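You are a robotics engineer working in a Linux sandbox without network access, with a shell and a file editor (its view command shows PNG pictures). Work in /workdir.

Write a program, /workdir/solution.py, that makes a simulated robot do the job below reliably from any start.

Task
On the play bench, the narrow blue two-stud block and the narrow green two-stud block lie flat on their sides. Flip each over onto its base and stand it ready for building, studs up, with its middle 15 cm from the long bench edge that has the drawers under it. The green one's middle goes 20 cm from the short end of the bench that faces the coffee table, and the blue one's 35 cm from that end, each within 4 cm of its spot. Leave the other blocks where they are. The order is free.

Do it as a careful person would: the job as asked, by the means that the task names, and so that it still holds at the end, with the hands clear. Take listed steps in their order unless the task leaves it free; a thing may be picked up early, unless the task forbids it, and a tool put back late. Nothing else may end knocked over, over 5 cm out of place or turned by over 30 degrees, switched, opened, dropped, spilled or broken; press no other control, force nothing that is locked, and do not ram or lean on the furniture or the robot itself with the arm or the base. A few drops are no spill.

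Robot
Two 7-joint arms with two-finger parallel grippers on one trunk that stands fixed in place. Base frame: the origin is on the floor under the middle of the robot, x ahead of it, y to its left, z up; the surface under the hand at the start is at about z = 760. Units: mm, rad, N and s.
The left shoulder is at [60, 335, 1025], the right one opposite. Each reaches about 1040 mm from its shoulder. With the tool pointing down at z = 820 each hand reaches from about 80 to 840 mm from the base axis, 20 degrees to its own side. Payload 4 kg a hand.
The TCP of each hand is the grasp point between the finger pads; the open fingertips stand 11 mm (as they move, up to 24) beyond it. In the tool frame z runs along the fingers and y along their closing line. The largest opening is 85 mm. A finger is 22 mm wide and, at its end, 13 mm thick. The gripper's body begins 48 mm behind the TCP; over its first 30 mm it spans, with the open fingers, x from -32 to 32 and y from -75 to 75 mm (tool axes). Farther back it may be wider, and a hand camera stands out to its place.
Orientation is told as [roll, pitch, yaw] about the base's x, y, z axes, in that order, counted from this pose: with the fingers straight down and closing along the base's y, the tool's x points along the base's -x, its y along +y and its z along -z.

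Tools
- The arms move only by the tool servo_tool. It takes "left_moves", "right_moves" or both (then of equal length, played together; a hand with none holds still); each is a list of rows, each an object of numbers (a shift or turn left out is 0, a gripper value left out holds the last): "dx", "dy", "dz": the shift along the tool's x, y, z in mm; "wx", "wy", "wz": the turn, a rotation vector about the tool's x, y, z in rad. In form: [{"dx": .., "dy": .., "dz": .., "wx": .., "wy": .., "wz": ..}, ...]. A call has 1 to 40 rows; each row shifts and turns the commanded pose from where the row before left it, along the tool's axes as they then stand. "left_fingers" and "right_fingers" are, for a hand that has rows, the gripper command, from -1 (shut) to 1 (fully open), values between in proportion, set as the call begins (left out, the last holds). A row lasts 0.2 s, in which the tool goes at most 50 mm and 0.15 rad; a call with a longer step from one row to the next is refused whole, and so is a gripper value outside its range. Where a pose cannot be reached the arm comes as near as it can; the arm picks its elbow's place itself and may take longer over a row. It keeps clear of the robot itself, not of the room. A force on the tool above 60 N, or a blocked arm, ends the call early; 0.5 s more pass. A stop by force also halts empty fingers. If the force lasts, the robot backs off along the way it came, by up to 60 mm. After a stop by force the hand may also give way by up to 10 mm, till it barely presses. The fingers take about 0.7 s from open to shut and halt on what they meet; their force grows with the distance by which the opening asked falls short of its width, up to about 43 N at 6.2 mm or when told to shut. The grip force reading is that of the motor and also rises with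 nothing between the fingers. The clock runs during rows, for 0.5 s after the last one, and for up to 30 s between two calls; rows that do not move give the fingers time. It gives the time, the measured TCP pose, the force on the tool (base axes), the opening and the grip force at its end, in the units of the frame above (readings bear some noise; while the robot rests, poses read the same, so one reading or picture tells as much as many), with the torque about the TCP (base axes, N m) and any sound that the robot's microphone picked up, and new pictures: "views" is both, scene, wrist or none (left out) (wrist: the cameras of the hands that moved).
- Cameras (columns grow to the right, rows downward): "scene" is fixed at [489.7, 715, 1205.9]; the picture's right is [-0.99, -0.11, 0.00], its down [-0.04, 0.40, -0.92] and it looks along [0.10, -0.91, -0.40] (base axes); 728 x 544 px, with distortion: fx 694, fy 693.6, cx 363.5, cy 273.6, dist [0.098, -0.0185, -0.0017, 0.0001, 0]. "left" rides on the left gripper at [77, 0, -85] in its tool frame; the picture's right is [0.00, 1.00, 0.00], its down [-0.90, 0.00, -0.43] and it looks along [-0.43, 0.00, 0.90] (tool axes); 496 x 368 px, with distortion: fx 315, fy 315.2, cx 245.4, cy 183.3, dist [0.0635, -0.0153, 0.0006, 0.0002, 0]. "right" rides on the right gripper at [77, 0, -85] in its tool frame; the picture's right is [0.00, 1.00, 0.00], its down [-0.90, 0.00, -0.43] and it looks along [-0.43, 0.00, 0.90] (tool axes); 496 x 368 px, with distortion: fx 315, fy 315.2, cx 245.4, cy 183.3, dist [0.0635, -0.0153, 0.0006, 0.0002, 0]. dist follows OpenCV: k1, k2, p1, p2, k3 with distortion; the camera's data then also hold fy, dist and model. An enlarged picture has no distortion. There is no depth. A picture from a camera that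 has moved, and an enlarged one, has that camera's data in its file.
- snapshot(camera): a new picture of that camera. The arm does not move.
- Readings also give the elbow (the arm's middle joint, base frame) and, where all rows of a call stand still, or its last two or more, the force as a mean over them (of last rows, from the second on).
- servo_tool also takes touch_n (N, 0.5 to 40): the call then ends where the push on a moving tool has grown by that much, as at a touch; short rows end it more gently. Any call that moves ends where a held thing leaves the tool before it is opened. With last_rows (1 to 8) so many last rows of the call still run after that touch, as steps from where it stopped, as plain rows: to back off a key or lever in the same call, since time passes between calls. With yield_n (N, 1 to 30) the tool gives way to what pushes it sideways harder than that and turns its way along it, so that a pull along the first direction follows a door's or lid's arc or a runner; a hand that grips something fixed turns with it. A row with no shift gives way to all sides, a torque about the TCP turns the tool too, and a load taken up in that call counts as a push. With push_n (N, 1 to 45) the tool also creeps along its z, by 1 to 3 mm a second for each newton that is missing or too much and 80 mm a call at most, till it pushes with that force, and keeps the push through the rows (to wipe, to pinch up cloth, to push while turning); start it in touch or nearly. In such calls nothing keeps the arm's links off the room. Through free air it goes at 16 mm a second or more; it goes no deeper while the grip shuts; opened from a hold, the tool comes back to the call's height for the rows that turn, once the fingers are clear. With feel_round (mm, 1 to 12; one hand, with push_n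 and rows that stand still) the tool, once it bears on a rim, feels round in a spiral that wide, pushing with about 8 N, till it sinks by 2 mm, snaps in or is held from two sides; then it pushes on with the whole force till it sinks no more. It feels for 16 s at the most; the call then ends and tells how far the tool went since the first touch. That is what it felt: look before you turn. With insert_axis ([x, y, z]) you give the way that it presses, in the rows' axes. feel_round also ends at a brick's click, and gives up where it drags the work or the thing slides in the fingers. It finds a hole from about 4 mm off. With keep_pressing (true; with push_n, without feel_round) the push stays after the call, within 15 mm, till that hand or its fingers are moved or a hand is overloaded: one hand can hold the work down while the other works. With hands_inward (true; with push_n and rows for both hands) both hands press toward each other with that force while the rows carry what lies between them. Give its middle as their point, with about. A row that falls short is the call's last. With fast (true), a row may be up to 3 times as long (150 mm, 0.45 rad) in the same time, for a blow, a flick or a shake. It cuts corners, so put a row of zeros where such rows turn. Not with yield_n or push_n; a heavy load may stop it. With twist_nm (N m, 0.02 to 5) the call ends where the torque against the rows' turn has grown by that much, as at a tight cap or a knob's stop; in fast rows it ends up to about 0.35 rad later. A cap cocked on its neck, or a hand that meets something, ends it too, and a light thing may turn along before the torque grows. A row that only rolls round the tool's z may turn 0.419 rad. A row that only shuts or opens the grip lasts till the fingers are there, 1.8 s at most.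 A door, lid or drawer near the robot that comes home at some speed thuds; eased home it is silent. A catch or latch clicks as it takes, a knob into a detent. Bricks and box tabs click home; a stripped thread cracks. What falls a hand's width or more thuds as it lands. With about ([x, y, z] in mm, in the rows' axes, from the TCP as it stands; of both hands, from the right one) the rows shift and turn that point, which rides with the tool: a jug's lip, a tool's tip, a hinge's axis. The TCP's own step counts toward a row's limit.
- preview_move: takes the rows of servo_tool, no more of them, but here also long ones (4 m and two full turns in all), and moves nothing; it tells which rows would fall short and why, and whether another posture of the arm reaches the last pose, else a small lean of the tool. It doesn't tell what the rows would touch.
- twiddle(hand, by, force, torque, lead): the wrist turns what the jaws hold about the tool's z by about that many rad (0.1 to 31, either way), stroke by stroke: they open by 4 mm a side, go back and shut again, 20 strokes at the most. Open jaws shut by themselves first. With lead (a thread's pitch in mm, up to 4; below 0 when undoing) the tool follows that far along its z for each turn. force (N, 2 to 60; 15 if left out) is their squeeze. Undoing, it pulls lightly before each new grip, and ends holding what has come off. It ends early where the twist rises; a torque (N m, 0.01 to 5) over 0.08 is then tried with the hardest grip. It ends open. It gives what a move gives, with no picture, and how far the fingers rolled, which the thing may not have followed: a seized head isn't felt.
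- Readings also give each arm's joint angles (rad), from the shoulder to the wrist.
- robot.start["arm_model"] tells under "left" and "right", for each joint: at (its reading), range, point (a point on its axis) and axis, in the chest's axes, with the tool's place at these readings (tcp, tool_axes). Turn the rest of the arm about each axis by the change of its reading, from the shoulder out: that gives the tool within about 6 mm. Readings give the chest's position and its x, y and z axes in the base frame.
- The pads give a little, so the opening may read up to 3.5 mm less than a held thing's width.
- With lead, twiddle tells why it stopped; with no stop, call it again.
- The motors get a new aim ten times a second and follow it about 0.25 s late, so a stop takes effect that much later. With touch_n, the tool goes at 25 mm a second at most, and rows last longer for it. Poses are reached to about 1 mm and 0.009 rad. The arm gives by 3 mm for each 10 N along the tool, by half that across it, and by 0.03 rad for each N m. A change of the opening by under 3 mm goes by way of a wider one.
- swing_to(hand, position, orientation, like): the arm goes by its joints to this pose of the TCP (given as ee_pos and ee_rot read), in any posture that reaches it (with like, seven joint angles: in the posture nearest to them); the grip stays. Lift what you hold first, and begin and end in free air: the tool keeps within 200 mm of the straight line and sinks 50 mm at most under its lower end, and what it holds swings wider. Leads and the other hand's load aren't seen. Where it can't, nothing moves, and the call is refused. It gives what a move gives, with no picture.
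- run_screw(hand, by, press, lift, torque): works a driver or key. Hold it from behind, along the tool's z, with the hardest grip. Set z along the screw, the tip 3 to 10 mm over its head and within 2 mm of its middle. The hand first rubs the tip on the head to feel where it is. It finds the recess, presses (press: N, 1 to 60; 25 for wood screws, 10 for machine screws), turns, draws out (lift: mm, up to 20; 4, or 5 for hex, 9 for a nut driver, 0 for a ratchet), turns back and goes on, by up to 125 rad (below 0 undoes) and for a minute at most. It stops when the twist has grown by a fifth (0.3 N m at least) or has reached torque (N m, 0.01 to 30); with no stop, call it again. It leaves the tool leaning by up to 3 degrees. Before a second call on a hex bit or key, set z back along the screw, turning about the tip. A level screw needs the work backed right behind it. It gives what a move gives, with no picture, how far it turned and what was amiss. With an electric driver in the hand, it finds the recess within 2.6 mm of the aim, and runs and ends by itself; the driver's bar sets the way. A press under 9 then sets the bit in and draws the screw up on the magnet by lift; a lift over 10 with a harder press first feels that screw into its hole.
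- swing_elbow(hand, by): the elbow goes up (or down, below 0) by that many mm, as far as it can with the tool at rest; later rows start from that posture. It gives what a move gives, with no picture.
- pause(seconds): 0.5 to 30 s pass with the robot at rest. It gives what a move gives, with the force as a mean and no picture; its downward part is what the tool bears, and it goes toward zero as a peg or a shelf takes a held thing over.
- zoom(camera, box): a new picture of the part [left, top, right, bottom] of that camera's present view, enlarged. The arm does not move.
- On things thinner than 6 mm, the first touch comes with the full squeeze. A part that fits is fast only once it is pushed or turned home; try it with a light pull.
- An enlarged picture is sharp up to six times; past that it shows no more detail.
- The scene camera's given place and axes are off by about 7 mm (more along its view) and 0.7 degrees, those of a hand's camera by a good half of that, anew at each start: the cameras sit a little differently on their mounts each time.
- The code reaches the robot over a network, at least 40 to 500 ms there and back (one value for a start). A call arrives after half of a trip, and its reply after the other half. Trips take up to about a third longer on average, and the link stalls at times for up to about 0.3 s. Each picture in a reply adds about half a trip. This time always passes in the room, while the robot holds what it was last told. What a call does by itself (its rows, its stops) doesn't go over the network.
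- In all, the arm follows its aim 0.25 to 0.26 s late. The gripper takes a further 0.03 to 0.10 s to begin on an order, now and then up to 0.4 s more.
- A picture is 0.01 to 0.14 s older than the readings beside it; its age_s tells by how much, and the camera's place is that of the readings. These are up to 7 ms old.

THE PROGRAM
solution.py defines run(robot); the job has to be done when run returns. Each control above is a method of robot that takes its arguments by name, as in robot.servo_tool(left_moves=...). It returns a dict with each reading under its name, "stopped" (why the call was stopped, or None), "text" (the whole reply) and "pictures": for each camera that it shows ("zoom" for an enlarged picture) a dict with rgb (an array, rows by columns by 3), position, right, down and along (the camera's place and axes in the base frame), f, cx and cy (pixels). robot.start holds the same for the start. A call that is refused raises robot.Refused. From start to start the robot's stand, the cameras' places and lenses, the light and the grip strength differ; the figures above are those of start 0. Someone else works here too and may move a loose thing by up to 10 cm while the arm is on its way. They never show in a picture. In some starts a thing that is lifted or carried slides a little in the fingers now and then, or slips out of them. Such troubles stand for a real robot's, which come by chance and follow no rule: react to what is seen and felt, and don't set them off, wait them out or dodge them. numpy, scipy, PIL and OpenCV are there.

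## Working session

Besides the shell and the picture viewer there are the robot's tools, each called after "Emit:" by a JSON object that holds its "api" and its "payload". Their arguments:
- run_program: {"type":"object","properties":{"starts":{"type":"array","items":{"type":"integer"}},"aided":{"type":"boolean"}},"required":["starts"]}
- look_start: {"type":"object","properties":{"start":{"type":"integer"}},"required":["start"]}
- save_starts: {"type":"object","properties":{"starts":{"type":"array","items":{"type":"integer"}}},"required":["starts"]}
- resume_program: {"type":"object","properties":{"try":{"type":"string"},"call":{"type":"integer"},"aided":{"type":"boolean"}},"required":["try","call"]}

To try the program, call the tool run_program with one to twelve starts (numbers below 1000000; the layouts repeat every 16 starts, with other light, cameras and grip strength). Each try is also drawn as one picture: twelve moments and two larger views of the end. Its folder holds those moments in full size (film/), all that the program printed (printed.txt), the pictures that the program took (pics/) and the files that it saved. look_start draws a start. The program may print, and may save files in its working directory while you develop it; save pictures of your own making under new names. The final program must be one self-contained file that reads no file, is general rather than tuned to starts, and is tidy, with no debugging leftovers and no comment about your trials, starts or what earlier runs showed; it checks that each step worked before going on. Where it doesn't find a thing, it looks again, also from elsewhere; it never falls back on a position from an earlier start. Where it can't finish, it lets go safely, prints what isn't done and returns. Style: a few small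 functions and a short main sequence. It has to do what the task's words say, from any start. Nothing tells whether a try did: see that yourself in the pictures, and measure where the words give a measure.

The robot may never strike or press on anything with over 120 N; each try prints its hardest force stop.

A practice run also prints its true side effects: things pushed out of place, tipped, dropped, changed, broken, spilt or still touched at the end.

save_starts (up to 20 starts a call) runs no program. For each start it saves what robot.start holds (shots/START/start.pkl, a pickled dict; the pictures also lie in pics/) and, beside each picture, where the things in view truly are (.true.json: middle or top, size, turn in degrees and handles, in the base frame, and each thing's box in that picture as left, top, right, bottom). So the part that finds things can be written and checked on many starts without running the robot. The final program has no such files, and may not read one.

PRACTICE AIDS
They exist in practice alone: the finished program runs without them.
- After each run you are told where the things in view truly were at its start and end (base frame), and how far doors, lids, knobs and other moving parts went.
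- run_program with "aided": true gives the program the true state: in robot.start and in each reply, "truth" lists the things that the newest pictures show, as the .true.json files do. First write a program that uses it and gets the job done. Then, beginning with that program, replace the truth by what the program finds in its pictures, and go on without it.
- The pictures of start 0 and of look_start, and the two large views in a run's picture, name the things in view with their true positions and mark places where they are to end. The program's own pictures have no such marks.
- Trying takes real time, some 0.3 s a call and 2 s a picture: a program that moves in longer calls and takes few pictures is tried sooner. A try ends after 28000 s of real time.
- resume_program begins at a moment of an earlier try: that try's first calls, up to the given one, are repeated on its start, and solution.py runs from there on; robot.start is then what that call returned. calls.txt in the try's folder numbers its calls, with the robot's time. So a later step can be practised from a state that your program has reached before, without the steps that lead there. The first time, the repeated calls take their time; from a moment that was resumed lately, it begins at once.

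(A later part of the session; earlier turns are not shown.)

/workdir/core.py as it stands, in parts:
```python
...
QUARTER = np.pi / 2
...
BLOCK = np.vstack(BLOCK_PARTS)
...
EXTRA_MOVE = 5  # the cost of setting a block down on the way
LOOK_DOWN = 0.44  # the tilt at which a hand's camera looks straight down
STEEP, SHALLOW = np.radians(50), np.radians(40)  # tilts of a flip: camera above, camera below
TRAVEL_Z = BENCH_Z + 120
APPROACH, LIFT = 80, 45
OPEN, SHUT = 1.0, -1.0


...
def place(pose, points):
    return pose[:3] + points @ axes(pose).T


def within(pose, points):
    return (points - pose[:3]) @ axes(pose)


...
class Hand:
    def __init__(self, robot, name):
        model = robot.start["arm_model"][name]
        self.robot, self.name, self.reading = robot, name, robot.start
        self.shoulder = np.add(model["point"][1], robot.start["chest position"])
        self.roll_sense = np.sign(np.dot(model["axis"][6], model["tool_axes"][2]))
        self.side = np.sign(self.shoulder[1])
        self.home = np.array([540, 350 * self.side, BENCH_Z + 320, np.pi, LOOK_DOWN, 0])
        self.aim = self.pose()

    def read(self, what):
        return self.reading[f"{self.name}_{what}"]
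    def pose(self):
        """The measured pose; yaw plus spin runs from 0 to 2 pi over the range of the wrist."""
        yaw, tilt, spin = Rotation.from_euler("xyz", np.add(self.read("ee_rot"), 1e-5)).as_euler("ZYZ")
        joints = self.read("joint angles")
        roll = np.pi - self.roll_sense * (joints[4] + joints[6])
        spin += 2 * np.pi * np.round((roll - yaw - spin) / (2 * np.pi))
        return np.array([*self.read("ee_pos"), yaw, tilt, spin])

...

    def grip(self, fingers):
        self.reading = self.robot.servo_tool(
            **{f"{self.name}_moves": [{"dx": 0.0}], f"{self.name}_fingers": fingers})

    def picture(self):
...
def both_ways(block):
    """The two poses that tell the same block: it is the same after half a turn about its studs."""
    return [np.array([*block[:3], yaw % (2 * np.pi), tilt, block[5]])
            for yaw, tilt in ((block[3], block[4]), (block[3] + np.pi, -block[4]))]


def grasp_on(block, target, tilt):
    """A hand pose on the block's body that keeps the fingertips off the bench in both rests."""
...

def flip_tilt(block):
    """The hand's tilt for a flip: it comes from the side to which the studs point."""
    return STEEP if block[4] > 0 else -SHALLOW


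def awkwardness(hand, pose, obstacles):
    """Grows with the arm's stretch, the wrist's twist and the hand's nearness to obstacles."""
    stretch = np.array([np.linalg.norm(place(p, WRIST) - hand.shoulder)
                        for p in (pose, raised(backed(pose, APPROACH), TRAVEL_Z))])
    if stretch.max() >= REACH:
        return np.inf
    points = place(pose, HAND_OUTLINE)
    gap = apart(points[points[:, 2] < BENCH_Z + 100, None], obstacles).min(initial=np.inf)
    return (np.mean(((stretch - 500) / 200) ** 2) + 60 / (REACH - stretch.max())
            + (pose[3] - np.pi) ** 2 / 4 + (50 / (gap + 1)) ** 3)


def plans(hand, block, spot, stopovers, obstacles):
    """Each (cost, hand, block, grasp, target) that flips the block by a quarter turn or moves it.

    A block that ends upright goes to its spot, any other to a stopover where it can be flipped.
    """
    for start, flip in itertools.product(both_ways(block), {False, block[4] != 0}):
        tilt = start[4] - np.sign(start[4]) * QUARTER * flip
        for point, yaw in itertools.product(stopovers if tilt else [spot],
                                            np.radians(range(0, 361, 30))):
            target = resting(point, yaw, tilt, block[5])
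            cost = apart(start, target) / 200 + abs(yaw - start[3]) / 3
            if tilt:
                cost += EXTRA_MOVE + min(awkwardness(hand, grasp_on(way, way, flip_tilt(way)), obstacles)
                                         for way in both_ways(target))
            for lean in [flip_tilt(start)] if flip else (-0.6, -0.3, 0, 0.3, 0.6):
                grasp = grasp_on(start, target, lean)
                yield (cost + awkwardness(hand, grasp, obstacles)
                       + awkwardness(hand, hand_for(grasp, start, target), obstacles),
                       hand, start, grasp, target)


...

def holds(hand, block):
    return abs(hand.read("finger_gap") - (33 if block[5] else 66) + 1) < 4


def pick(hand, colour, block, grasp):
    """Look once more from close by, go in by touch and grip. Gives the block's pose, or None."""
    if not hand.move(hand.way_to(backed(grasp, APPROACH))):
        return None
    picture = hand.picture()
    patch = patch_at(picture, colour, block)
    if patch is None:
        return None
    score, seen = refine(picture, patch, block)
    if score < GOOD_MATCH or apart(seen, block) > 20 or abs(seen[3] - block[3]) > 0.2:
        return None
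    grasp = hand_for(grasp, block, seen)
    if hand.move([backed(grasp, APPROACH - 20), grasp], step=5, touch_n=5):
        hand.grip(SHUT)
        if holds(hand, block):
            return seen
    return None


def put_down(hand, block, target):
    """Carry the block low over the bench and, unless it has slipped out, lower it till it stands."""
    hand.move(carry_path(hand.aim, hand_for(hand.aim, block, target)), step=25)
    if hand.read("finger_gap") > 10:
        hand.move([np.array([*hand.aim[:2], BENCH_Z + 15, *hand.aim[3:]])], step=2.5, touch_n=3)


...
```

```bash
cd /workdir && grep -v '    fit' runs/005_start0/log.txt | cut -c1-260 | head -90
```

```text
  park left [-0.1 -0.4  0.4 -0.1  0.2  0.1] t=8.0 gap 85.3 j [-0.   0.1  0.   1.7 -0.   0.9  0.1] elb 1444 
  move right [589 -230 1119|180 25 0] miss [ 0.7  0.5 -0.5  0.   0.3  0.1] True t=14.3 gap 85.1 j [ 0.1  0.2 -0.2  1.4  0.2  1.  -0.3] elb 1434 
  pic [([664.0, 210.0, 776.0], -90.0, 90), ([726.0, -240.0, 776.0], -90.0, 90)]
BENCH [502 -346 760|0 0 0]
  park right [ 0.2 -0.3  0.1 -0.2 -0.   0.1] t=17.6 gap 85.1 j [-0.1  0.1 -0.1  1.7 -0.   0.9  0.1] elb 1442 
  move left [589 230 1119|180 25 0] miss [-1.7  0.6 -0.3 -0.1  0.2  0.1] True t=19.7 gap 85.3 j [ 0.2  0.2 -0.1  1.4  0.1  1.  -0.3] elb 1435 
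  pic [([664.0, 210.0, 776.0], -90.0, 90), ([726.0, -240.0, 776.0], -90.0, 90)]
  park left [-0.1  0.1  0.1 -0.1  0.2  0. ] t=22.4 gap 85.3 j [-0.1  0.1  0.   1.7 -0.   0.9  0.1] elb 1442 
  move right [693 -378 979|180 25 0] miss [-0.4  0.1  1.2 -0.2  0.1  0.1] True t=24.8 gap 85.1 j [-0.1  0.5  0.   1.4 -0.1  0.7  0.1] elb 1385 
  pic [([664.0, 210.0, 776.0], -90.0, 90), ([726.0, -240.0, 776.0], -90.0, 90)]
  move right [695 -242 979|180 25 0] miss [-3.2  1.8  0.5 -0.   0.1  0.2] True t=27.8 gap 85.1 j [ 0.2  0.5  0.1  1.4  0.   0.7 -0.2] elb 1383 
  pic [([664.0, 210.0, 776.0], -90.0, 90), ([726.0, -240.0, 776.0], -90.0, 90)]
SEEN green [727 -240 776|180 90 0]
PLAN ('right', ['[727 -240 776|180 90 0]', '[726 -240 786|180 50 0]', '[652 -146 789|90 0 0]'])
  move right [665 -240 837|180 50 0] miss [ 0.2  0.8  2.1 -0.  -0.  -0. ] True t=32.6 gap 85.1 j [ 0.5  0.8  0.4  2.1  0.  -0.5 -0.4] elb 1327 
  pic [([664.0, 210.0, 776.0], -90.0, 90), ([726.0, -240.0, 776.0], -90.0, 90)]
  REFINE 0.935 [727 -240 776|180 90 0] -> [727 -239 776|180 90 0]
  move right [726 -239 786|180 50 0] miss [-0.8  0.2 -0.3 -0.  -0.  -0. ] True t=37.4 gap 85.1 j [ 0.4  0.9  0.3  1.9  0.  -0.5 -0.4] elb 1272 
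  grip -1.0 42.3 [-1.1, 0.3, 0.0] z 786.0 t=39.2 gap 65.8 j [ 0.4  0.9  0.3  1.9  0.  -0.5 -0.4] elb 1272 
  move right [652 -155 835|90 -40 0] miss [-1.1 -1.8 -0.1  0.2 -0.2 -0.2] True t=44.4 gap 65.8 j [-0.3  1.  -0.4  1.3 -0.4  1.  -1.3] elb 1248 
  HELD [651 -157 835|-90 40 180] [([664.0, 210.0, 776.0], -90.0, 90), ([651.0, -147.0, 835.0], 180.0, 0)]
  move right [652 -155 775|90 -40 0] miss [ 0.2 -0.8 14.1  0.2 -0.2 -0.1] False t=49.6 gap 65.8 j [-0.3  1.1 -0.4  1.3 -0.4  0.9 -1.3] elb 1220 stopped in row 21 (right hand): the force on the tool changed by as much as was asked; the commanded pose now 
  grip 1.0 0.0 [0.0, 0.7, 0.3] z 789.1 t=50.9 gap 85.3 j [-0.3  1.1 -0.4  1.3 -0.4  0.9 -1.3] elb 1220 
  move right [652 -208 850|-90 40 180] miss [-0.9 -0.8 -1.8  0.   0.   0. ] True t=52.9 gap 85.3 j [-0.3  1.  -0.4  1.2 -0.4  1.  -1.3] elb 1256 
  move right [621 -296 979|180 25 0] miss [-0.8  0.1  0.7 -0.2  0.1  0.1] True t=57.7 gap 85.3 j [-0.2  0.4 -0.4  1.7  0.4  0.7 -0.4] elb 1408 
  pic [([664.0, 210.0, 776.0], -90.0, 90), ([652.0, -146.0, 789.0], 180.0, 0)]
  move right [621 -148 979|180 25 0] miss [ 0.2  2.7  0.3 -0.1  0.2  0.2] True t=60.5 gap 85.3 j [ 0.2  0.5 -0.3  1.6  0.5  0.8 -0.8] elb 1396 
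  pic [([664.0, 210.0, 776.0], -90.0, 90), ([652.0, -146.0, 789.0], 180.0, 0)]
SEEN green [653 -145 789|91 0 0]
  park right [ 0.  -0.1  0.1  0.  -0.1  0.1] t=64.7 gap 85.3 j [-0.1  0.1 -0.1  1.7 -0.   0.9  0.1] elb 1440 
  move left [632 347 979|180 25 0] miss [ 1.1 -2.6 -0.7 -0.   0.2 -0. ] True t=66.8 gap 85.3 j [-0.   0.4  0.   1.7 -0.   0.6  0.1] elb 1411 
  pic [([664.0, 210.0, 776.0], -90.0, 90), ([652.0, -146.0, 789.0], 180.0, 0)]
  move left [633 207 979|180 25 0] miss [ 0.3 -1.7  0.6 -0.   0.3 -0. ] True t=69.6 gap 85.3 j [ 0.3  0.4  0.1  1.6  0.1  0.7 -0.3] elb 1405 
  pic [([664.0, 210.0, 776.0], -90.0, 90), ([652.0, -146.0, 789.0], 180.0, 0)]
SEEN blue [666 208 776|0 90 0]
PLAN ('left', ['[666 208 776|180 -90 0]', '[656 208 786|180 17 0]', '[592 208 776|240 -90 0]'])
  move left [632 208 862|180 17 0] miss [-2.8 -1.2  0.9 -0.   0.3 -0. ] True t=73.7 gap 85.3 j [ 0.3  0.6  0.1  1.6  0.1  0.6 -0.3] elb 1360 
  pic [([664.0, 210.0, 776.0], -90.0, 90), ([652.0, -146.0, 789.0], 180.0, 0)]
  REFINE 0.912 [666 208 776|180 -90 0] -> [666 208 776|179 -90 0]
  move left [656 208 786|179 17 0] miss [-1.5 -1.5 -1.   0.1  0.4 -0.2] True t=78.5 gap 85.3 j [ 0.3  0.8  0.1  1.6  0.1  0.5 -0.3] elb 1312 
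  grip -1.0 41.5 [-0.4, 0.1, 0.0] z 785.4 t=80.3 gap 65.6 j [ 0.3  0.8  0.1  1.6  0.1  0.5 -0.3] elb 1314 
  move left [587 199 831|240 17 0] miss [-1.7 -2.   0.1  0.2  0.3 -0.2] True t=83.6 gap 65.6 j [ 0.7  0.8  0.5  1.5 -0.1  0.8 -1.3] elb 1320 
  HELD [585 197 831|-119 17 359] [([590.0, 206.0, 822.0], -30.0, 90), ([652.0, -146.0, 789.0], 180.0, 0)]
  move left [587 199 775|240 17 0] miss [-1.4  0.1 10.7  0.1  0.1 -0.3] False t=88.9 gap 65.6 j [ 0.7  0.9  0.5  1.6 -0.1  0.7 -1.3] elb 1293 stopped in row 21 (left hand): the force on the tool changed by as much as was asked; the commanded pose now l
  grip 1.0 0.0 [-0.1, 0.1, 0.5] z 785.7 t=90.0 gap 85.2 j [ 0.7  0.9  0.5  1.6 -0.1  0.7 -1.3] elb 1293 
  move left [574 179 862|-119 17 359] miss [-1.4  0.4 -0.7 -0.2  0.1  0.4] True t=91.8 gap 85.2 j [ 0.8  0.7  0.6  1.5 -0.1  0.9 -1.4] elb 1330 
  move left [554 339 979|180 25 0] miss [-0.5  1.4 -0.9  0.1  0.1  0.3] True t=95.1 gap 85.2 j [ 0.1  0.2  0.2  1.9 -0.1  0.5  0.1] elb 1434 
  pic [([591.0, 208.0, 776.0], -30.0, 90), ([652.0, -146.0, 789.0], 180.0, 0)]
  move left [561 207 979|180 25 0] miss [-0.5 -0.5  0.5  0.1  0.1  0.3] True t=98.0 gap 85.2 j [ 0.5  0.3  0.2  1.8  0.1  0.6 -0.4] elb 1427 
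  pic [([591.0, 208.0, 776.0], -30.0, 90), ([652.0, -146.0, 789.0], 180.0, 0)]
SEEN blue [592 205 776|60 90 0]
PLAN ('left', ['[592 205 776|240 -90 0]', '[593 206 786|240 -40 0]', '[652 4 789|180 0 0]'])
  move left [618 251 847|240 -40 0] miss [ 2.6  0.9 -0.9 -0.4 -0.2 -0. ] True t=104.4 gap 85.2 j [-0.1  1.1  0.1  0.9 -0.6  1.6 -0.8] elb 1211 
  pic [([591.0, 208.0, 776.0], -30.0, 90), ([652.0, -146.0, 789.0], 180.0, 0)]
  REFINE 0.701 [592 205 776|240 -90 0] -> [587 194 776|245 -90 0]
  grip 1.0 0.0 [0.5, 0.6, -0.7] z 846.7 t=105.8 gap 85.2 j [-0.1  1.1  0.1  0.9 -0.6  1.6 -0.8] elb 1211 
  move left [644 296 909|240 -40 0] miss [ 1.2  1.3 -1.  -0.3  0.1  0.1] True t=107.5 gap 85.2 j [-0.2  1.2  0.1  0.6 -0.6  1.9 -0.9] elb 1189 
  move left [561 345 979|180 25 0] miss [-0.7  0.  -1.2 -0.  -0.   0.3] True t=111.8 gap 85.2 j [ 0.   0.3  0.1  1.9 -0.1  0.5  0.1] elb 1432 
  pic [([591.0, 208.0, 776.0], -30.0, 90), ([652.0, -146.0, 789.0], 180.0, 0)]
  move left [560 206 979|180 25 0] miss [ 0.2  0.5 -0.7 -0.  -0.   0.3] True t=114.6 gap 85.2 j [ 0.4  0.3  0.2  1.8  0.1  0.6 -0.4] elb 1426 
  pic [([591.0, 208.0, 776.0], -30.0, 90), ([652.0, -146.0, 789.0], 180.0, 0)]
SEEN blue [592 206 776|60 90 0]
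PLAN ('left', ['[592 206 776|240 -90 0]', '[592 206 786|240 -40 0]', '[652 4 789|180 0 0]'])
  move left [618 251 847|240 -40 0] miss [-0.1 -0.6 -2.5 -0.4 -0.3  0.3] True t=121.1 gap 85.2 j [-0.1  1.1  0.1  0.9 -0.6  1.6 -0.8] elb 1211 
  pic [([591.0, 208.0, 776.0], -30.0, 90), ([652.0, -146.0, 789.0], 180.0, 0)]
  REFINE 0.707 [592 206 776|240 -90 0] -> [587 194 776|252 -90 0]
  grip 1.0 0.1 [0.0, -0.4, 0.2] z 845.3 t=122.4 gap 85.2 j [-0.1  1.1  0.1  0.9 -0.6  1.6 -0.8] elb 1213 
  move left [644 296 909|240 -40 0] miss [-2.1 -0.9 -1.  -0.3 -0.3  0.3] True t=124.4 gap 85.2 j [-0.2  1.1  0.1  0.6 -0.6  1.9 -0.9] elb 1198 
  move left [560 346 979|180 25 0] miss [-0.8 -0.5 -1.2 -0.1 -0.1  0.2] True t=128.7 gap 85.2 j [-0.   0.3  0.   1.9 -0.1  0.5  0.1] elb 1431 
  pic [([591.0, 208.0, 776.0], -30.0, 90), ([652.0, -146.0, 789.0], 180.0, 0)]
  move left [560 207 979|180 25 0] miss [ 0.9 -1.6 -0.1 -0.  -0.1  0.2] True t=131.6 gap 85.2 j [ 0.4  0.3  0.1  1.8  0.2  0.6 -0.4] elb 1427 
  pic [([591.0, 208.0, 776.0], -30.0, 90), ([652.0, -146.0, 789.0], 180.0, 0)]
SEEN blue [592 206 776|60 90 0]
PLAN ('left', ['[592 206 776|240 -90 0]', '[592 207 786|240 -40 0]', '[652 4 789|180 0 0]'])
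  move left [618 251 847|240 -40 0] miss [-0.3  0.9 -1.2 -0.1  0.   0.2] True t=138.1 gap 85.2 j [-0.1  1.1  0.1  0.9 -0.6  1.6 -0.8] elb 1208 
  pic [([591.0, 208.0, 776.0], -30.0, 90), ([652.0, -146.0, 789.0], 180.0, 0)]
  REFINE 0.707 [592 206 776|240 -90 0] -> [588 195 776|251 -90 0]
  grip 1.0 0.1 [-0.3, -1.0, 0.7] z 846.2 t=139.4 gap 85.2 j [-0.1  1.1  0.1  0.9 -0.6  1.6 -0.8] elb 1208 
  move left [643 296 909|240 -40 0] miss [-1.   0.9 -1.9 -0.2 -0.1  0.2] True t=141.1 gap 85.2 j [-0.2  1.2  0.1  0.6 -0.6  1.9 -0.9] elb 1193 
  move left [560 346 979|180 25 0] miss [-0.2 -0.4 -1.9 -0.1 -0.2  0.2] True t=145.5 gap 85.2 j [-0.   0.3  0.   1.9 -0.1  0.5  0.1] elb 1433 
  pic [([591.0, 208.0, 776.0], -30.0, 90), ([652.0, -146.0, 789.0], 180.0, 0)]
  move left [561 207 979|180 25 0] miss [ 0.3 -0.7 -1.6 -0.1 -0.1  0.2] True t=148.4 gap 85.2 j [ 0.4  0.3  0.1  1.8  0.2  0.6 -0.4] elb 1427 
  pic [([591.0, 208.0, 776.0], -30.0, 90), ([652.0, -146.0, 789.0], 180.0, 0)]
SEEN blue [592 206 776|60 90 0]
PLAN ('left', ['[592 206 776|240 -90 0]', '[592 207 786|240 -40 0]', '[652 4 789|180 0 0]'])
  move left [618 251 847|240 -40 0] miss [ 0.6  1.  -1.4 -0.3 -0.1  0.3] True t=154.9 gap 85.2 j [-0.1  1.1  0.   0.9 -0.6  1.6 -0.8] elb 1211 
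  pic [([591.0, 208.0, 776.0], -30.0, 90), ([652.0, -146.0, 789.0], 180.0, 0)]
  REFINE 0.709 [592 206 776|240 -90 0] -> [587 195 776|253 -90 0]
  grip 1.0 0.1 [-0.5, 0.1, 0.2] z 846.4 t=156.2 gap 85.2 j [-0.1  1.1  0.   0.9 -0.6  1.6 -0.8] elb 1209 
  move left [644 296 909|240 -40 0] miss [-0.   0.6 -3.2 -0.3 -0.2  0.3] True t=158.0 gap 85.2 j [-0.2  1.2  0.   0.6 -0.6  1.9 -0.9] elb 1189 
```

View /workdir/runs/005_start0/film.png

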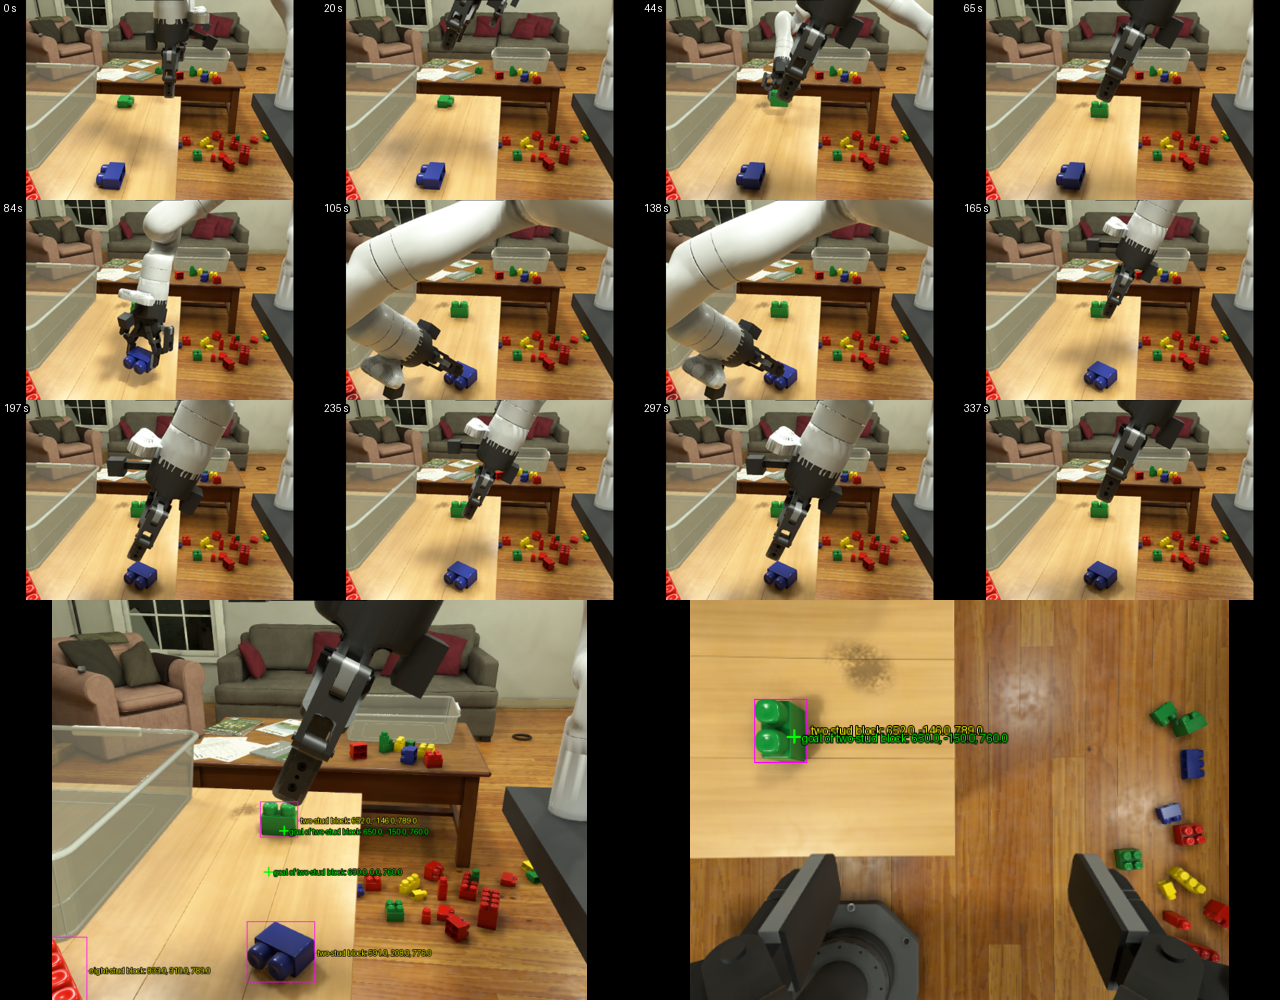

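```bash
cd /workdir && ls runs/005_start0/pics | head -40; grep -E 'REFINE|PLAN|SEEN|HELD|unreach' runs/005_start1/log.txt runs/005_start2/log.txt | cut -c15-230
```

```text
000_left.json
000_left.png
000_right.json
000_right.png
000_scene.json
000_scene.png
005_right.json
005_right.png
009_left.json
009_left.png
012_right.json
012_right.png
015_right.json
015_right.png
019_right.json
019_right.png
025_right.json
025_right.png
032_right.json
032_right.png
034_right.json
034_right.png
038_left.json
038_left.png
040_left.json
040_left.png
044_left.json
044_left.png
050_left.json
050_left.png
057_left.json
057_left.png
059_left.json
059_left.png
063_left.json
063_left.png
068_left.json
068_left.png
070_left.json
070_left.png
1/log.txt:SEEN green [777 -285 776|181 90 0]
1/log.txt:PLAN ('right', ['[777 -285 776|181 90 0]', '[776 -285 786|181 50 0]', '[700 -194 789|60 0 0]'])
1/log.txt:  REFINE 0.973 [777 -285 776|181 90 0] -> [777 -286 776|180 90 0]
1/log.txt:  HELD [694 -202 836|-120 40 180] [([714.0, 160.0, 776.0], -90.0, 90), ([700.0, -192.0, 832.0], 150.0, 4)]
1/log.txt:SEEN green [700 -190 789|60 0 0]
1/log.txt:SEEN blue [719 159 776|1 90 0]
1/log.txt:PLAN ('left', ['[719 159 776|181 -90 0]', '[709 159 786|181 17 0]', '[640 259 776|270 -90 0]'])
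1/log.txt:  REFINE 0.848 [719 159 776|181 -90 0] -> [717 160 776|179 -90 0]
1/log.txt:  HELD [647 239 832|-97 16 358] [([664.0, 200.0, 776.0], -34.0, 90), ([699.0, -195.0, 789.0], 150.0, 0)]
1/log.txt:SEEN blue [668 200 776|56 90 0]
1/log.txt:PLAN ('left', ['[668 200 776|236 -90 0]', '[662 192 786|236 0 0]', '[640 200 776|300 -90 0]'])
1/log.txt:  REFINE 0.829 [668 200 776|236 -90 0] -> [664 200 776|238 -90 0]
1/log.txt:  HELD [646 190 831|64 0 236] [([640.0, 200.0, 821.0], 30.0, 90), ([699.0, -195.0, 789.0], 150.0, 0)]
1/log.txt:SEEN blue [644 200 776|121 90 0]
1/log.txt:PLAN ('left', ['[644 200 776|301 -90 0]', '[643 201 786|301 -40 0]', '[700 -44 789|150 0 0]'])
1/log.txt:  REFINE 0.836 [644 200 776|301 -90 0] -> [638 203 776|301 -90 0]
1/log.txt:  HELD [692 -39 835|150 50 -0] [([704.0, -45.0, 830.0], -119.0, 12), ([699.0, -195.0, 789.0], 150.0, 0)]
1/log.txt:SEEN blue None
1/log.txt:SEEN blue [696 -36 789|150 0 0]
1/log.txt:SEEN green [700 -190 789|60 0 0]
1/log.txt:SEEN blue [696 -36 789|151 0 0]
2/log.txt:SEEN green [779 -243 776|180 90 0]
2/log.txt:PLAN ('right', ['[779 -243 776|180 90 0]', '[778 -243 786|180 50 0]', '[703 -154 789|60 0 0]'])
2/log.txt:  REFINE 0.964 [779 -243 776|180 90 0] -> [779 -242 776|180 90 0]
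2/log.txt:  HELD [725 -189 832|-143 38 243] [([714.0, 210.0, 776.0], -90.0, 90), ([815.0, -157.0, 776.0], -140.0, 90)]
2/log.txt:SEEN green [818 -159 776|131 90 0]
2/log.txt:PLAN ('left', ['[818 -159 776|131 90 0]', '[818 -158 786|131 50 0]', '[703 -154 789|300 0 0]'])
2/log.txt:  REFINE 0.97 [818 -159 776|131 90 0] -> [814 -156 776|130 90 0]
2/log.txt:  HELD [697 -146 835|120 40 180] [([714.0, 210.0, 776.0], -90.0, 90), ([702.0, -155.0, 832.0], 30.0, 2)]
2/log.txt:SEEN green [705 -157 789|121 0 0]
2/log.txt:SEEN blue [714 209 776|0 90 0]
2/log.txt:PLAN ('left', ['[714 209 776|180 -90 0]', '[704 209 786|180 17 0]', '[639 208 776|270 -90 0]'])
2/log.txt:  REFINE 0.962 [714 209 776|180 -90 0] -> [714 210 776|179 -90 0]
2/log.txt:  HELD [639 198 831|-90 17 360] [([639.0, 209.0, 820.0], 0.0, 90), ([702.0, -154.0, 789.0], 30.0, 0)]
2/log.txt:SEEN blue [639 207 776|90 90 0]
2/log.txt:PLAN ('left', ['[639 207 776|270 -90 0]', '[639 208 786|270 -40 0]', '[701 -4 789|180 0 0]'])
2/log.txt:  REFINE 0.968 [639 207 776|270 -90 0] -> [640 208 776|271 -90 0]
2/log.txt:  HELD [678 46 835|165 39 38] [([821.0, 142.0, 776.0], -34.0, 90), ([702.0, -154.0, 789.0], 30.0, 0)]
2/log.txt:SEEN blue None
2/log.txt:SEEN blue [821 141 776|236 90 0]
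2/log.txt:PLAN ('right', ['[821 141 776|236 90 0]', '[820 140 786|236 50 0]', '[701 -4 789|330 0 0]'])
2/log.txt:  REFINE 0.944 [821 141 776|236 90 0] -> [825 144 776|236 90 0]
2/log.txt:  HELD [692 -0 835|150 40 180] [([704.0, -7.0, 833.0], 60.0, 7), ([702.0, -154.0, 789.0], 30.0, 0)]
2/log.txt:SEEN blue [700 -5 789|151 0 0]
2/log.txt:SEEN green [705 -156 789|120 0 0]
2/log.txt:SEEN blue [700 -5 789|151 0 0]
```

```bash
cd /workdir && grep -v '    fit' runs/005_start2/log.txt | cut -c1-330 | grep -B4 -A3 HELD | head -70; cat runs/005_start2/calls.txt | sed -n 15,30p | cut -c1-250
```

```text
  REFINE 0.964 [779 -243 776|180 90 0] -> [779 -242 776|180 90 0]
  move right [778 -242 786|180 50 0] miss [-0.5 -0.4 -0.1 -0.   0.3 -0. ] True t=35.0 gap 85.3 j [ 0.4  1.   0.3  1.7  0.  -0.4 -0.3] elb 1258 
  grip -1.0 43.1 [-0.9, 0.0, 0.2] z 785.8 t=36.9 gap 65.6 j [ 0.4  1.   0.3  1.7  0.  -0.4 -0.3] elb 1258 
  move right [698 -163 835|60 -40 0] miss [ 27.1 -26.6  -2.5 -11.8  -9.9  40.1] False t=40.9 gap 0.0 j [-0.2  0.9 -0.4  1.6 -0.5  0.2 -1. ] elb 1302 stopped in row 17 (right hand): the held thing left the tool; the commanded pose is now the measured one
  HELD [725 -189 832|-143 38 243] [([714.0, 210.0, 776.0], -90.0, 90), ([815.0, -157.0, 776.0], -140.0, 90)]
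  grip 1.0 0.0 [0.0, -0.2, 0.7] z 832.7 t=42.7 gap 85.0 j [-0.2  0.9 -0.4  1.6 -0.5  0.2 -1. ] elb 1302 
  move right [686 -219 896|-143 38 243] miss [-0.3  0.5 -0.1  0.   0.   0. ] True t=44.5 gap 85.0 j [-0.3  0.7 -0.4  1.7 -0.5  0.3 -0.9] elb 1352 
  move right [693 -329 979|180 25 0] miss [-1.1 -0.4 -1.3  0.3 -0.4 -0. ] True t=48.3 gap 85.0 j [-0.2  0.6 -0.3  1.5  0.2  0.7 -0.2] elb 1384 
--
  REFINE 0.97 [818 -159 776|131 90 0] -> [814 -156 776|130 90 0]
  move left [814 -156 786|130 50 0] miss [-1.4 -0.  -1.   0.   0.1 -0. ] True t=64.3 gap 85.2 j [ 0.3  1.3 -0.5  0.8  0.   0.3  0.6] elb 1130 
  grip -1.0 43.2 [-0.4, 0.4, 0.1] z 785.2 t=66.1 gap 65.5 j [ 0.3  1.3 -0.5  0.8  0.   0.3  0.6] elb 1130 
  move left [698 -146 835|300 -40 0] miss [-0.8 -0.2  0.2 -0.2  0.1 -0.3] True t=71.7 gap 65.5 j [ 0.6  1.   0.1  1.2 -1.   0.5 -1.9] elb 1247 
  HELD [697 -146 835|120 40 180] [([714.0, 210.0, 776.0], -90.0, 90), ([702.0, -155.0, 832.0], 30.0, 2)]
  move left [698 -146 775|300 -40 0] miss [-0.8 -0.3 17.8 -0.4 -0.  -0.3] False t=76.4 gap 65.5 j [ 0.5  1.1  0.1  1.2 -1.   0.5 -1.8] elb 1224 stopped in row 19 (left hand): the force on the tool changed by as much as was asked; the commanded pose now l
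  grip 1.0 0.0 [-0.3, -0.1, -0.2] z 793.3 t=77.5 gap 85.2 j [ 0.6  1.1  0.1  1.2 -1.   0.5 -1.8] elb 1226 
  move left [671 -101 854|120 40 180] miss [-0.6  0.2  0.6  0.3  0.2  0.4] True t=79.2 gap 85.2 j [ 0.5  0.9  0.1  1.4 -1.   0.5 -1.8] elb 1285 
--
  REFINE 0.962 [714 209 776|180 -90 0] -> [714 210 776|179 -90 0]
  move left [704 210 786|179 17 0] miss [-0.1  1.   1.2 -0.  -0.1 -0.1] True t=106.7 gap 85.2 j [ 0.2  0.9  0.1  1.4  0.   0.6 -0.2] elb 1289 
  grip -1.0 43.1 [-0.2, -0.5, 0.1] z 787.4 t=108.4 gap 65.6 j [ 0.2  0.9  0.1  1.4  0.   0.6 -0.2] elb 1289 
  move left [639 198 831|270 17 0] miss [-0.3 -0.2  0.1  0.3 -0.1 -0.1] True t=112.4 gap 65.6 j [ 0.6  1.   0.6  1.1 -0.2  1.2 -1.7] elb 1250 
  HELD [639 198 831|-90 17 360] [([639.0, 209.0, 820.0], 0.0, 90), ([702.0, -154.0, 789.0], 30.0, 0)]
  move left [639 198 775|270 17 0] miss [ 0.  -0.2 12.4  0.2 -0.2 -0.2] False t=117.3 gap 65.6 j [ 0.6  1.1  0.6  1.1 -0.2  1.1 -1.7] elb 1228 stopped in row 21 (left hand): the force on the tool changed by as much as was asked; the commanded pose now l
  grip 1.0 0.1 [-0.5, 0.1, -0.4] z 787.3 t=118.4 gap 85.0 j [ 0.6  1.1  0.6  1.1 -0.2  1.1 -1.7] elb 1228 
  move left [639 174 864|-91 17 360] miss [-0.3  1.2  0.7  0.1 -0.  -0. ] True t=120.0 gap 85.0 j [ 0.7  1.   0.6  1.  -0.2  1.3 -1.8] elb 1259 
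--
  REFINE 0.968 [639 207 776|270 -90 0] -> [640 208 776|271 -90 0]
  move left [640 209 786|271 -40 0] miss [-0.2 -0.7  0.3 -0.2 -0.   0. ] True t=137.5 gap 85.0 j [-0.1  1.   0.   1.3 -0.9  1.1 -0.9] elb 1244 
  grip -1.0 43.3 [-0.6, -0.1, 0.6] z 786.6 t=139.2 gap 65.7 j [-0.1  1.   0.   1.3 -0.9  1.1 -0.9] elb 1244 
  move left [692 -4 835|180 50 0] miss [-13.3  50.1  -0.4 -10.1  12.6  22.3] False t=143.4 gap 0.0 j [ 0.6  0.8  0.2  1.7 -0.6  0.  -0.3] elb 1321 stopped in row 18 (left hand): the held thing left the tool; the commanded pose is now the measured one
  HELD [678 46 835|165 39 38] [([821.0, 142.0, 776.0], -34.0, 90), ([702.0, -154.0, 789.0], 30.0, 0)]
  grip 1.0 0.0 [0.0, -0.4, -0.4] z 834.8 t=145.2 gap 85.1 j [ 0.6  0.8  0.2  1.7 -0.6  0.  -0.3] elb 1321 
  move left [630 59 897|165 39 38] miss [ 0.9  2.5 -1.   0.1 -0.   0.2] True t=147.0 gap 85.1 j [ 0.8  0.6  0.4  1.8 -0.6  0.1 -0.3] elb 1370 
  move left [647 186 979|180 25 0] miss [ 0.2  3.3 -1.1  0.   0.2  0.1] True t=149.2 gap 85.1 j [ 0.7  0.5  0.6  1.6 -0.3  0.7 -0. ] elb 1387 
--
  REFINE 0.944 [821 141 776|236 90 0] -> [825 144 776|236 90 0]
  move right [824 143 786|236 50 0] miss [-0.9  0.3  0.7  0.   0.2  0.2] True t=180.8 gap 85.0 j [ 0.3  1.4 -0.6  0.7 -0.1  0.4  0.9] elb 1107 
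  grip -1.0 43.4 [-0.2, 0.2, 1.2] z 786.7 t=182.5 gap 65.5 j [ 0.3  1.4 -0.6  0.7 -0.1  0.4  0.9] elb 1105 
  move right [693 0 835|330 -40 0] miss [-0.7 -0.5 -0.2 -0.1 -0.1 -0.2] True t=187.6 gap 65.5 j [0.8 1.  0.1 1.1 0.8 0.9 1.4] elb 1237 
  HELD [692 -0 835|150 40 180] [([704.0, -7.0, 833.0], 60.0, 7), ([702.0, -154.0, 789.0], 30.0, 0)]
  move right [693 0 775|330 -40 0] miss [-0.3 -0.5 17.6 -0.1 -0.2 -0.2] False t=192.4 gap 65.5 j [0.8 1.1 0.1 1.1 0.8 0.9 1.4] elb 1215 stopped in row 20 (right hand): the force on the tool changed by as much as was asked; the commanded pose now 
  grip 1.0 0.1 [0.2, 0.5, 0.1] z 792.5 t=193.4 gap 85.1 j [0.8 1.1 0.1 1.1 0.8 0.9 1.4] elb 1215 
  move right [648 26 854|150 40 180] miss [ 0.1 -0.4 -0.4  0.1  0.1  0. ] True t=195.1 gap 85.1 j [0.9 1.  0.1 1.1 0.8 1.  1.4] elb 1257 
15 35.0 s servo_tool
16 36.9 s servo_tool
17 40.9 s servo_tool
18 41.0 s snapshot
19 42.7 s servo_tool
20 44.5 s servo_tool
21 48.3 s servo_tool
22 48.5 s snapshot
23 51.0 s servo_tool
24 51.2 s snapshot
25 55.5 s swing_to
26 55.7 s preview_move
27 59.9 s servo_tool
28 60.0 s snapshot
29 64.3 s servo_tool
30 66.1 s servo_tool
```

View /workdir/runs/005_start0/pics/063_left.png

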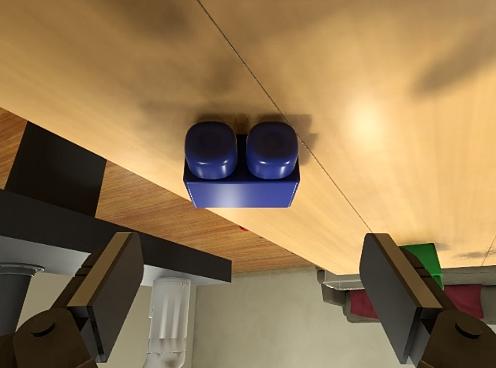

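View /workdir/runs/005_start2/film.png

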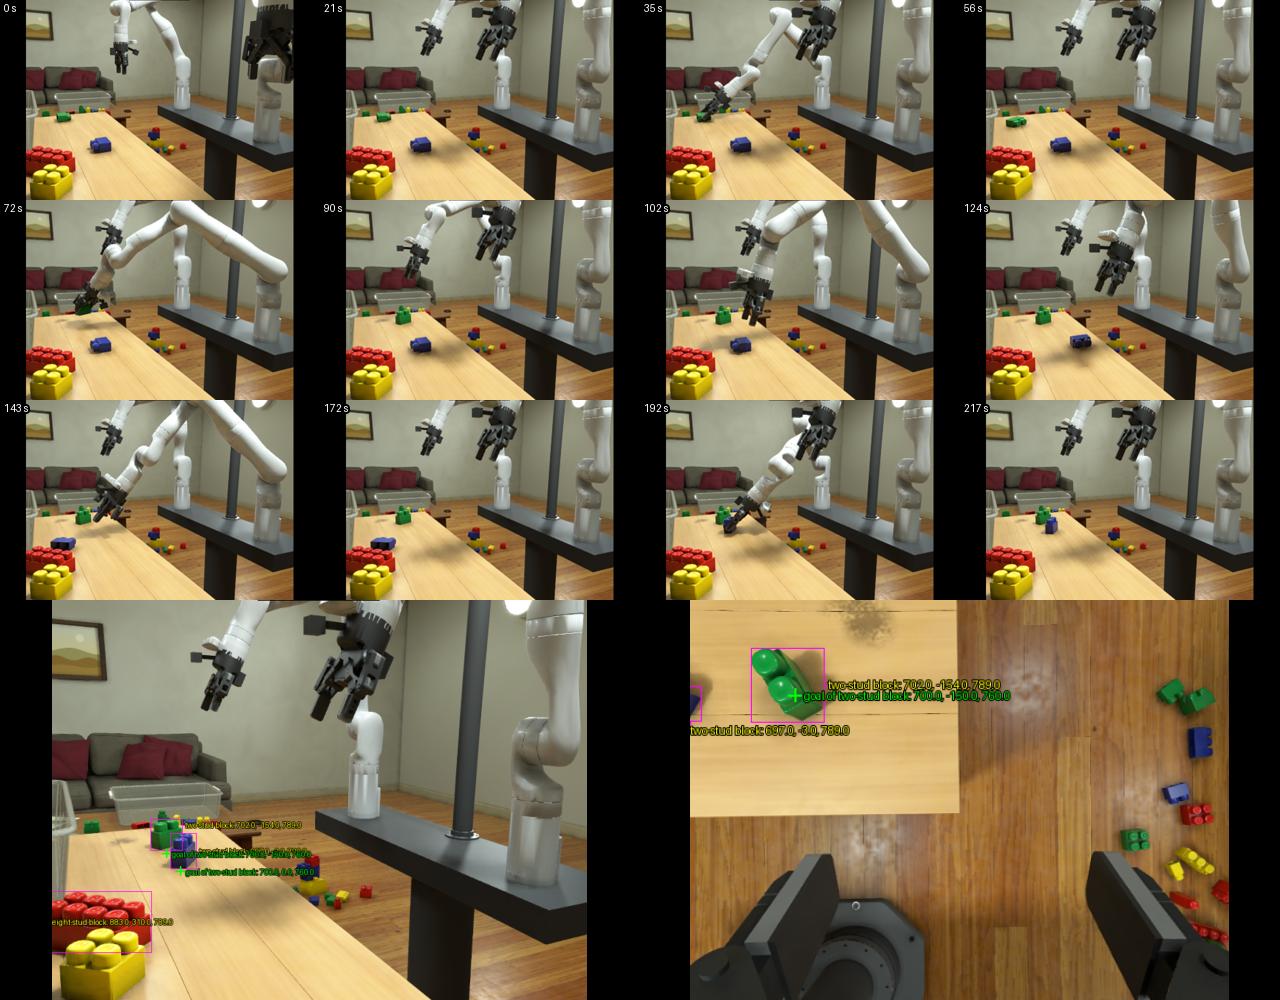

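```bash
cd /workdir && python - <<'E'
s=open('core.py').read()
def rep(a,b):
    global s
    assert s.count(a)==1,(a,s.count(a))
    s=s.replace(a,b)
rep('''STEEP, SHALLOW = np.radians(50), np.radians(40)  # tilts of a flip: camera above, camera below
''','''FLIP_TILT = np.radians(50)  # a flip begins with the hand leaning this far toward the studs
''')
rep('''OPEN, SHUT = 1.0, -1.0
''','''OPEN, SQUEEZE = 85, 2.5
''')
rep('''    def grip(self, fingers):
        self.reading = self.robot.servo_tool(
            **{f"{self.name}_moves": [{"dx": 0.0}], f"{self.name}_fingers": fingers})
''','''    def grip(self, opening):
        self.opening = opening
        self.reading = self.robot.servo_tool(
            **{f"{self.name}_moves": [{"dx": 0.0}], f"{self.name}_fingers": 2 * opening / OPEN - 1})

    def holds(self):
        return 1 < self.read("finger_gap") - self.opening < SQUEEZE + 3
''')
rep('''        self.aim = self.pose()

    def read''','''        self.aim, self.opening = self.pose(), OPEN

    def read''')
a=s.index('def flip_tilt'); b=s.index('def awkwardness'); s=s[:a]+s[b:]
rep('''    for start, flip in itertools.product(both_ways(block), {False, block[4] != 0}):
        tilt = start[4] - np.sign(start[4]) * QUARTER * flip
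''','''    for start, flip in itertools.product(both_ways(block), (False, True)):
        if flip and start[4] <= 0:
            continue
        tilt = start[4] - QUARTER * flip
''')
rep('''                cost += EXTRA_MOVE + min(awkwardness(hand, grasp_on(way, way, flip_tilt(way)), obstacles)
                                         for way in both_ways(target))
            for lean in [flip_tilt(start)] if flip else (-0.6, -0.3, 0, 0.3, 0.6):
''','''                then = both_ways(target)[tilt < 0]
                cost += EXTRA_MOVE + awkwardness(hand, grasp_on(then, then, FLIP_TILT), obstacles)
            for lean in [FLIP_TILT] if flip else (-0.6, -0.3, 0, 0.3, 0.6):
''')
s=s.replace('both_ways(target)[tilt < 0]','both_ways(target)[int(tilt < 0)]')
a=s.index('def holds(hand'); b=s.index('def pick'); s=s[:a]+s[b:]
rep('''        hand.grip(SHUT)
        if holds(hand, block):
''','''        hand.grip(np.ptp(within(grasp, place(seen, BLOCK))[:, 1]) - SQUEEZE)
        if hand.holds():
''')
rep('''    if hand.read("finger_gap") > 10:
''','''    if hand.holds():
''')
open('core.py','w').write(s)
E
python cover.py; cat core.py dev.py > solution.py
```

```text
(500, -350)
   right ['[726 -240 776|180 90 0]', '[725 -240 786|180 50 0]', '[650 -150 789|90 0 0]', '[650 -160 790|90 -40 0]']
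   left ['[664 210 776|180 -90 0]', '[654 210 786|180 17 0]', '[590 210 776|270 -90 0]', '[590 200 786|270 17 0]']
   left ['[590 210 776|90 90 0]', '[590 211 786|90 50 0]', '[650 0 789|270 0 0]', '[650 10 790|270 -40 0]']
3.260394811630249
(550, -350)
   right ['[776 -240 776|180 90 0]', '[775 -240 786|180 50 0]', '[700 -150 789|60 0 0]', '[695 -158 790|60 -40 0]']
   left ['[714 210 776|180 -90 0]', '[704 210 786|180 17 0]', '[640 210 776|270 -90 0]', '[640 200 786|270 17 0]']
   left ['[640 210 776|90 90 0]', '[640 211 786|90 50 0]', '[700 0 789|300 0 0]', '[695 8 790|300 -40 0]']
3.3362221717834473
(550, -400)
   right ['[776 -290 776|180 90 0]', '[775 -290 786|180 50 0]', '[700 -200 789|60 0 0]', '[695 -208 790|60 -40 0]']
   left ['[714 160 776|180 -90 0]', '[704 160 786|180 17 0]', '[640 260 776|270 -90 0]', '[640 250 786|270 17 0]']
   left ['[640 260 776|90 90 0]', '[640 261 786|90 50 0]', '[700 -50 789|300 0 0]', '[695 -42 790|300 -40 0]']
3.6296887397766113
```

Emit:
{"api": "run_program", "payload": {"starts": [0,1,2], "aided": true}}

```text
start 0: the program ran to its end; ended at 152 s after 68 calls; force stops 0; side effects: none; picture: runs/006_start0/film.png
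truly, at the start (base frame, mm): two-stud block middle [664.0, 210.0, 776.0], turned -90.0 degrees; two-stud block middle [726.0, -240.0, 776.0], turned -90.0 degrees; eight-stud block middle [833.0, 310.0, 789.0], turned -47.0 degrees; right bench drawer middle [723.0, 25.0, 632.0], slid to 0.0 (shut 0.0, open 360.0)
truly, at the end (base frame, mm): two-stud block middle [653.0, 3.0, 789.0], turned 180.0 degrees; two-stud block middle [653.0, -148.0, 789.0], turned -180.0 degrees; eight-stud block middle [833.0, 310.0, 789.0], turned -47.0 degrees
truly, parts that move: right bench drawer slides from 0 (shut) to 360 (open) mm: 0 at the start, 0 to 0 on the way, 0 at the end
The green block stands on its spot.
The blue block stands on its spot.

start 1: the program ran to its end; ended at 328 s after 153 calls; force stops 0; side effects: none; picture: runs/006_start1/film.png
truly, at the start (base frame, mm): two-stud block middle [714.0, 160.0, 776.0], turned -90.0 degrees; two-stud block middle [776.0, -290.0, 776.0], turned -90.0 degrees
truly, at the end (base frame, mm): two-stud block middle [699.0, -43.0, 789.0], turned 30.0 degrees; two-stud block middle [701.0, -194.0, 789.0], turned 150.0 degrees; square block middle [882.0, 384.0, 789.0], turned -42.0 degrees
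The green block stands on its spot.
Not done: the blue block was not found on the bench.

start 2: the program ran to its end; ended at 164 s after 81 calls; force stops 0; side effects: none; picture: runs/006_start2/film.png
truly, at the start (base frame, mm): two-stud block middle [714.0, 210.0, 776.0], turned -90.0 degrees; two-stud block middle [776.0, -240.0, 776.0], turned -90.0 degrees
truly, at the end (base frame, mm): two-stud block middle [701.0, -3.0, 789.0], turned -150.0 degrees; two-stud block middle [701.0, -154.0, 789.0], turned 150.0 degrees; eight-stud block middle [883.0, 310.0, 789.0], turned -47.0 degrees
The green block stands on its spot.
The blue block stands on its spot.
```

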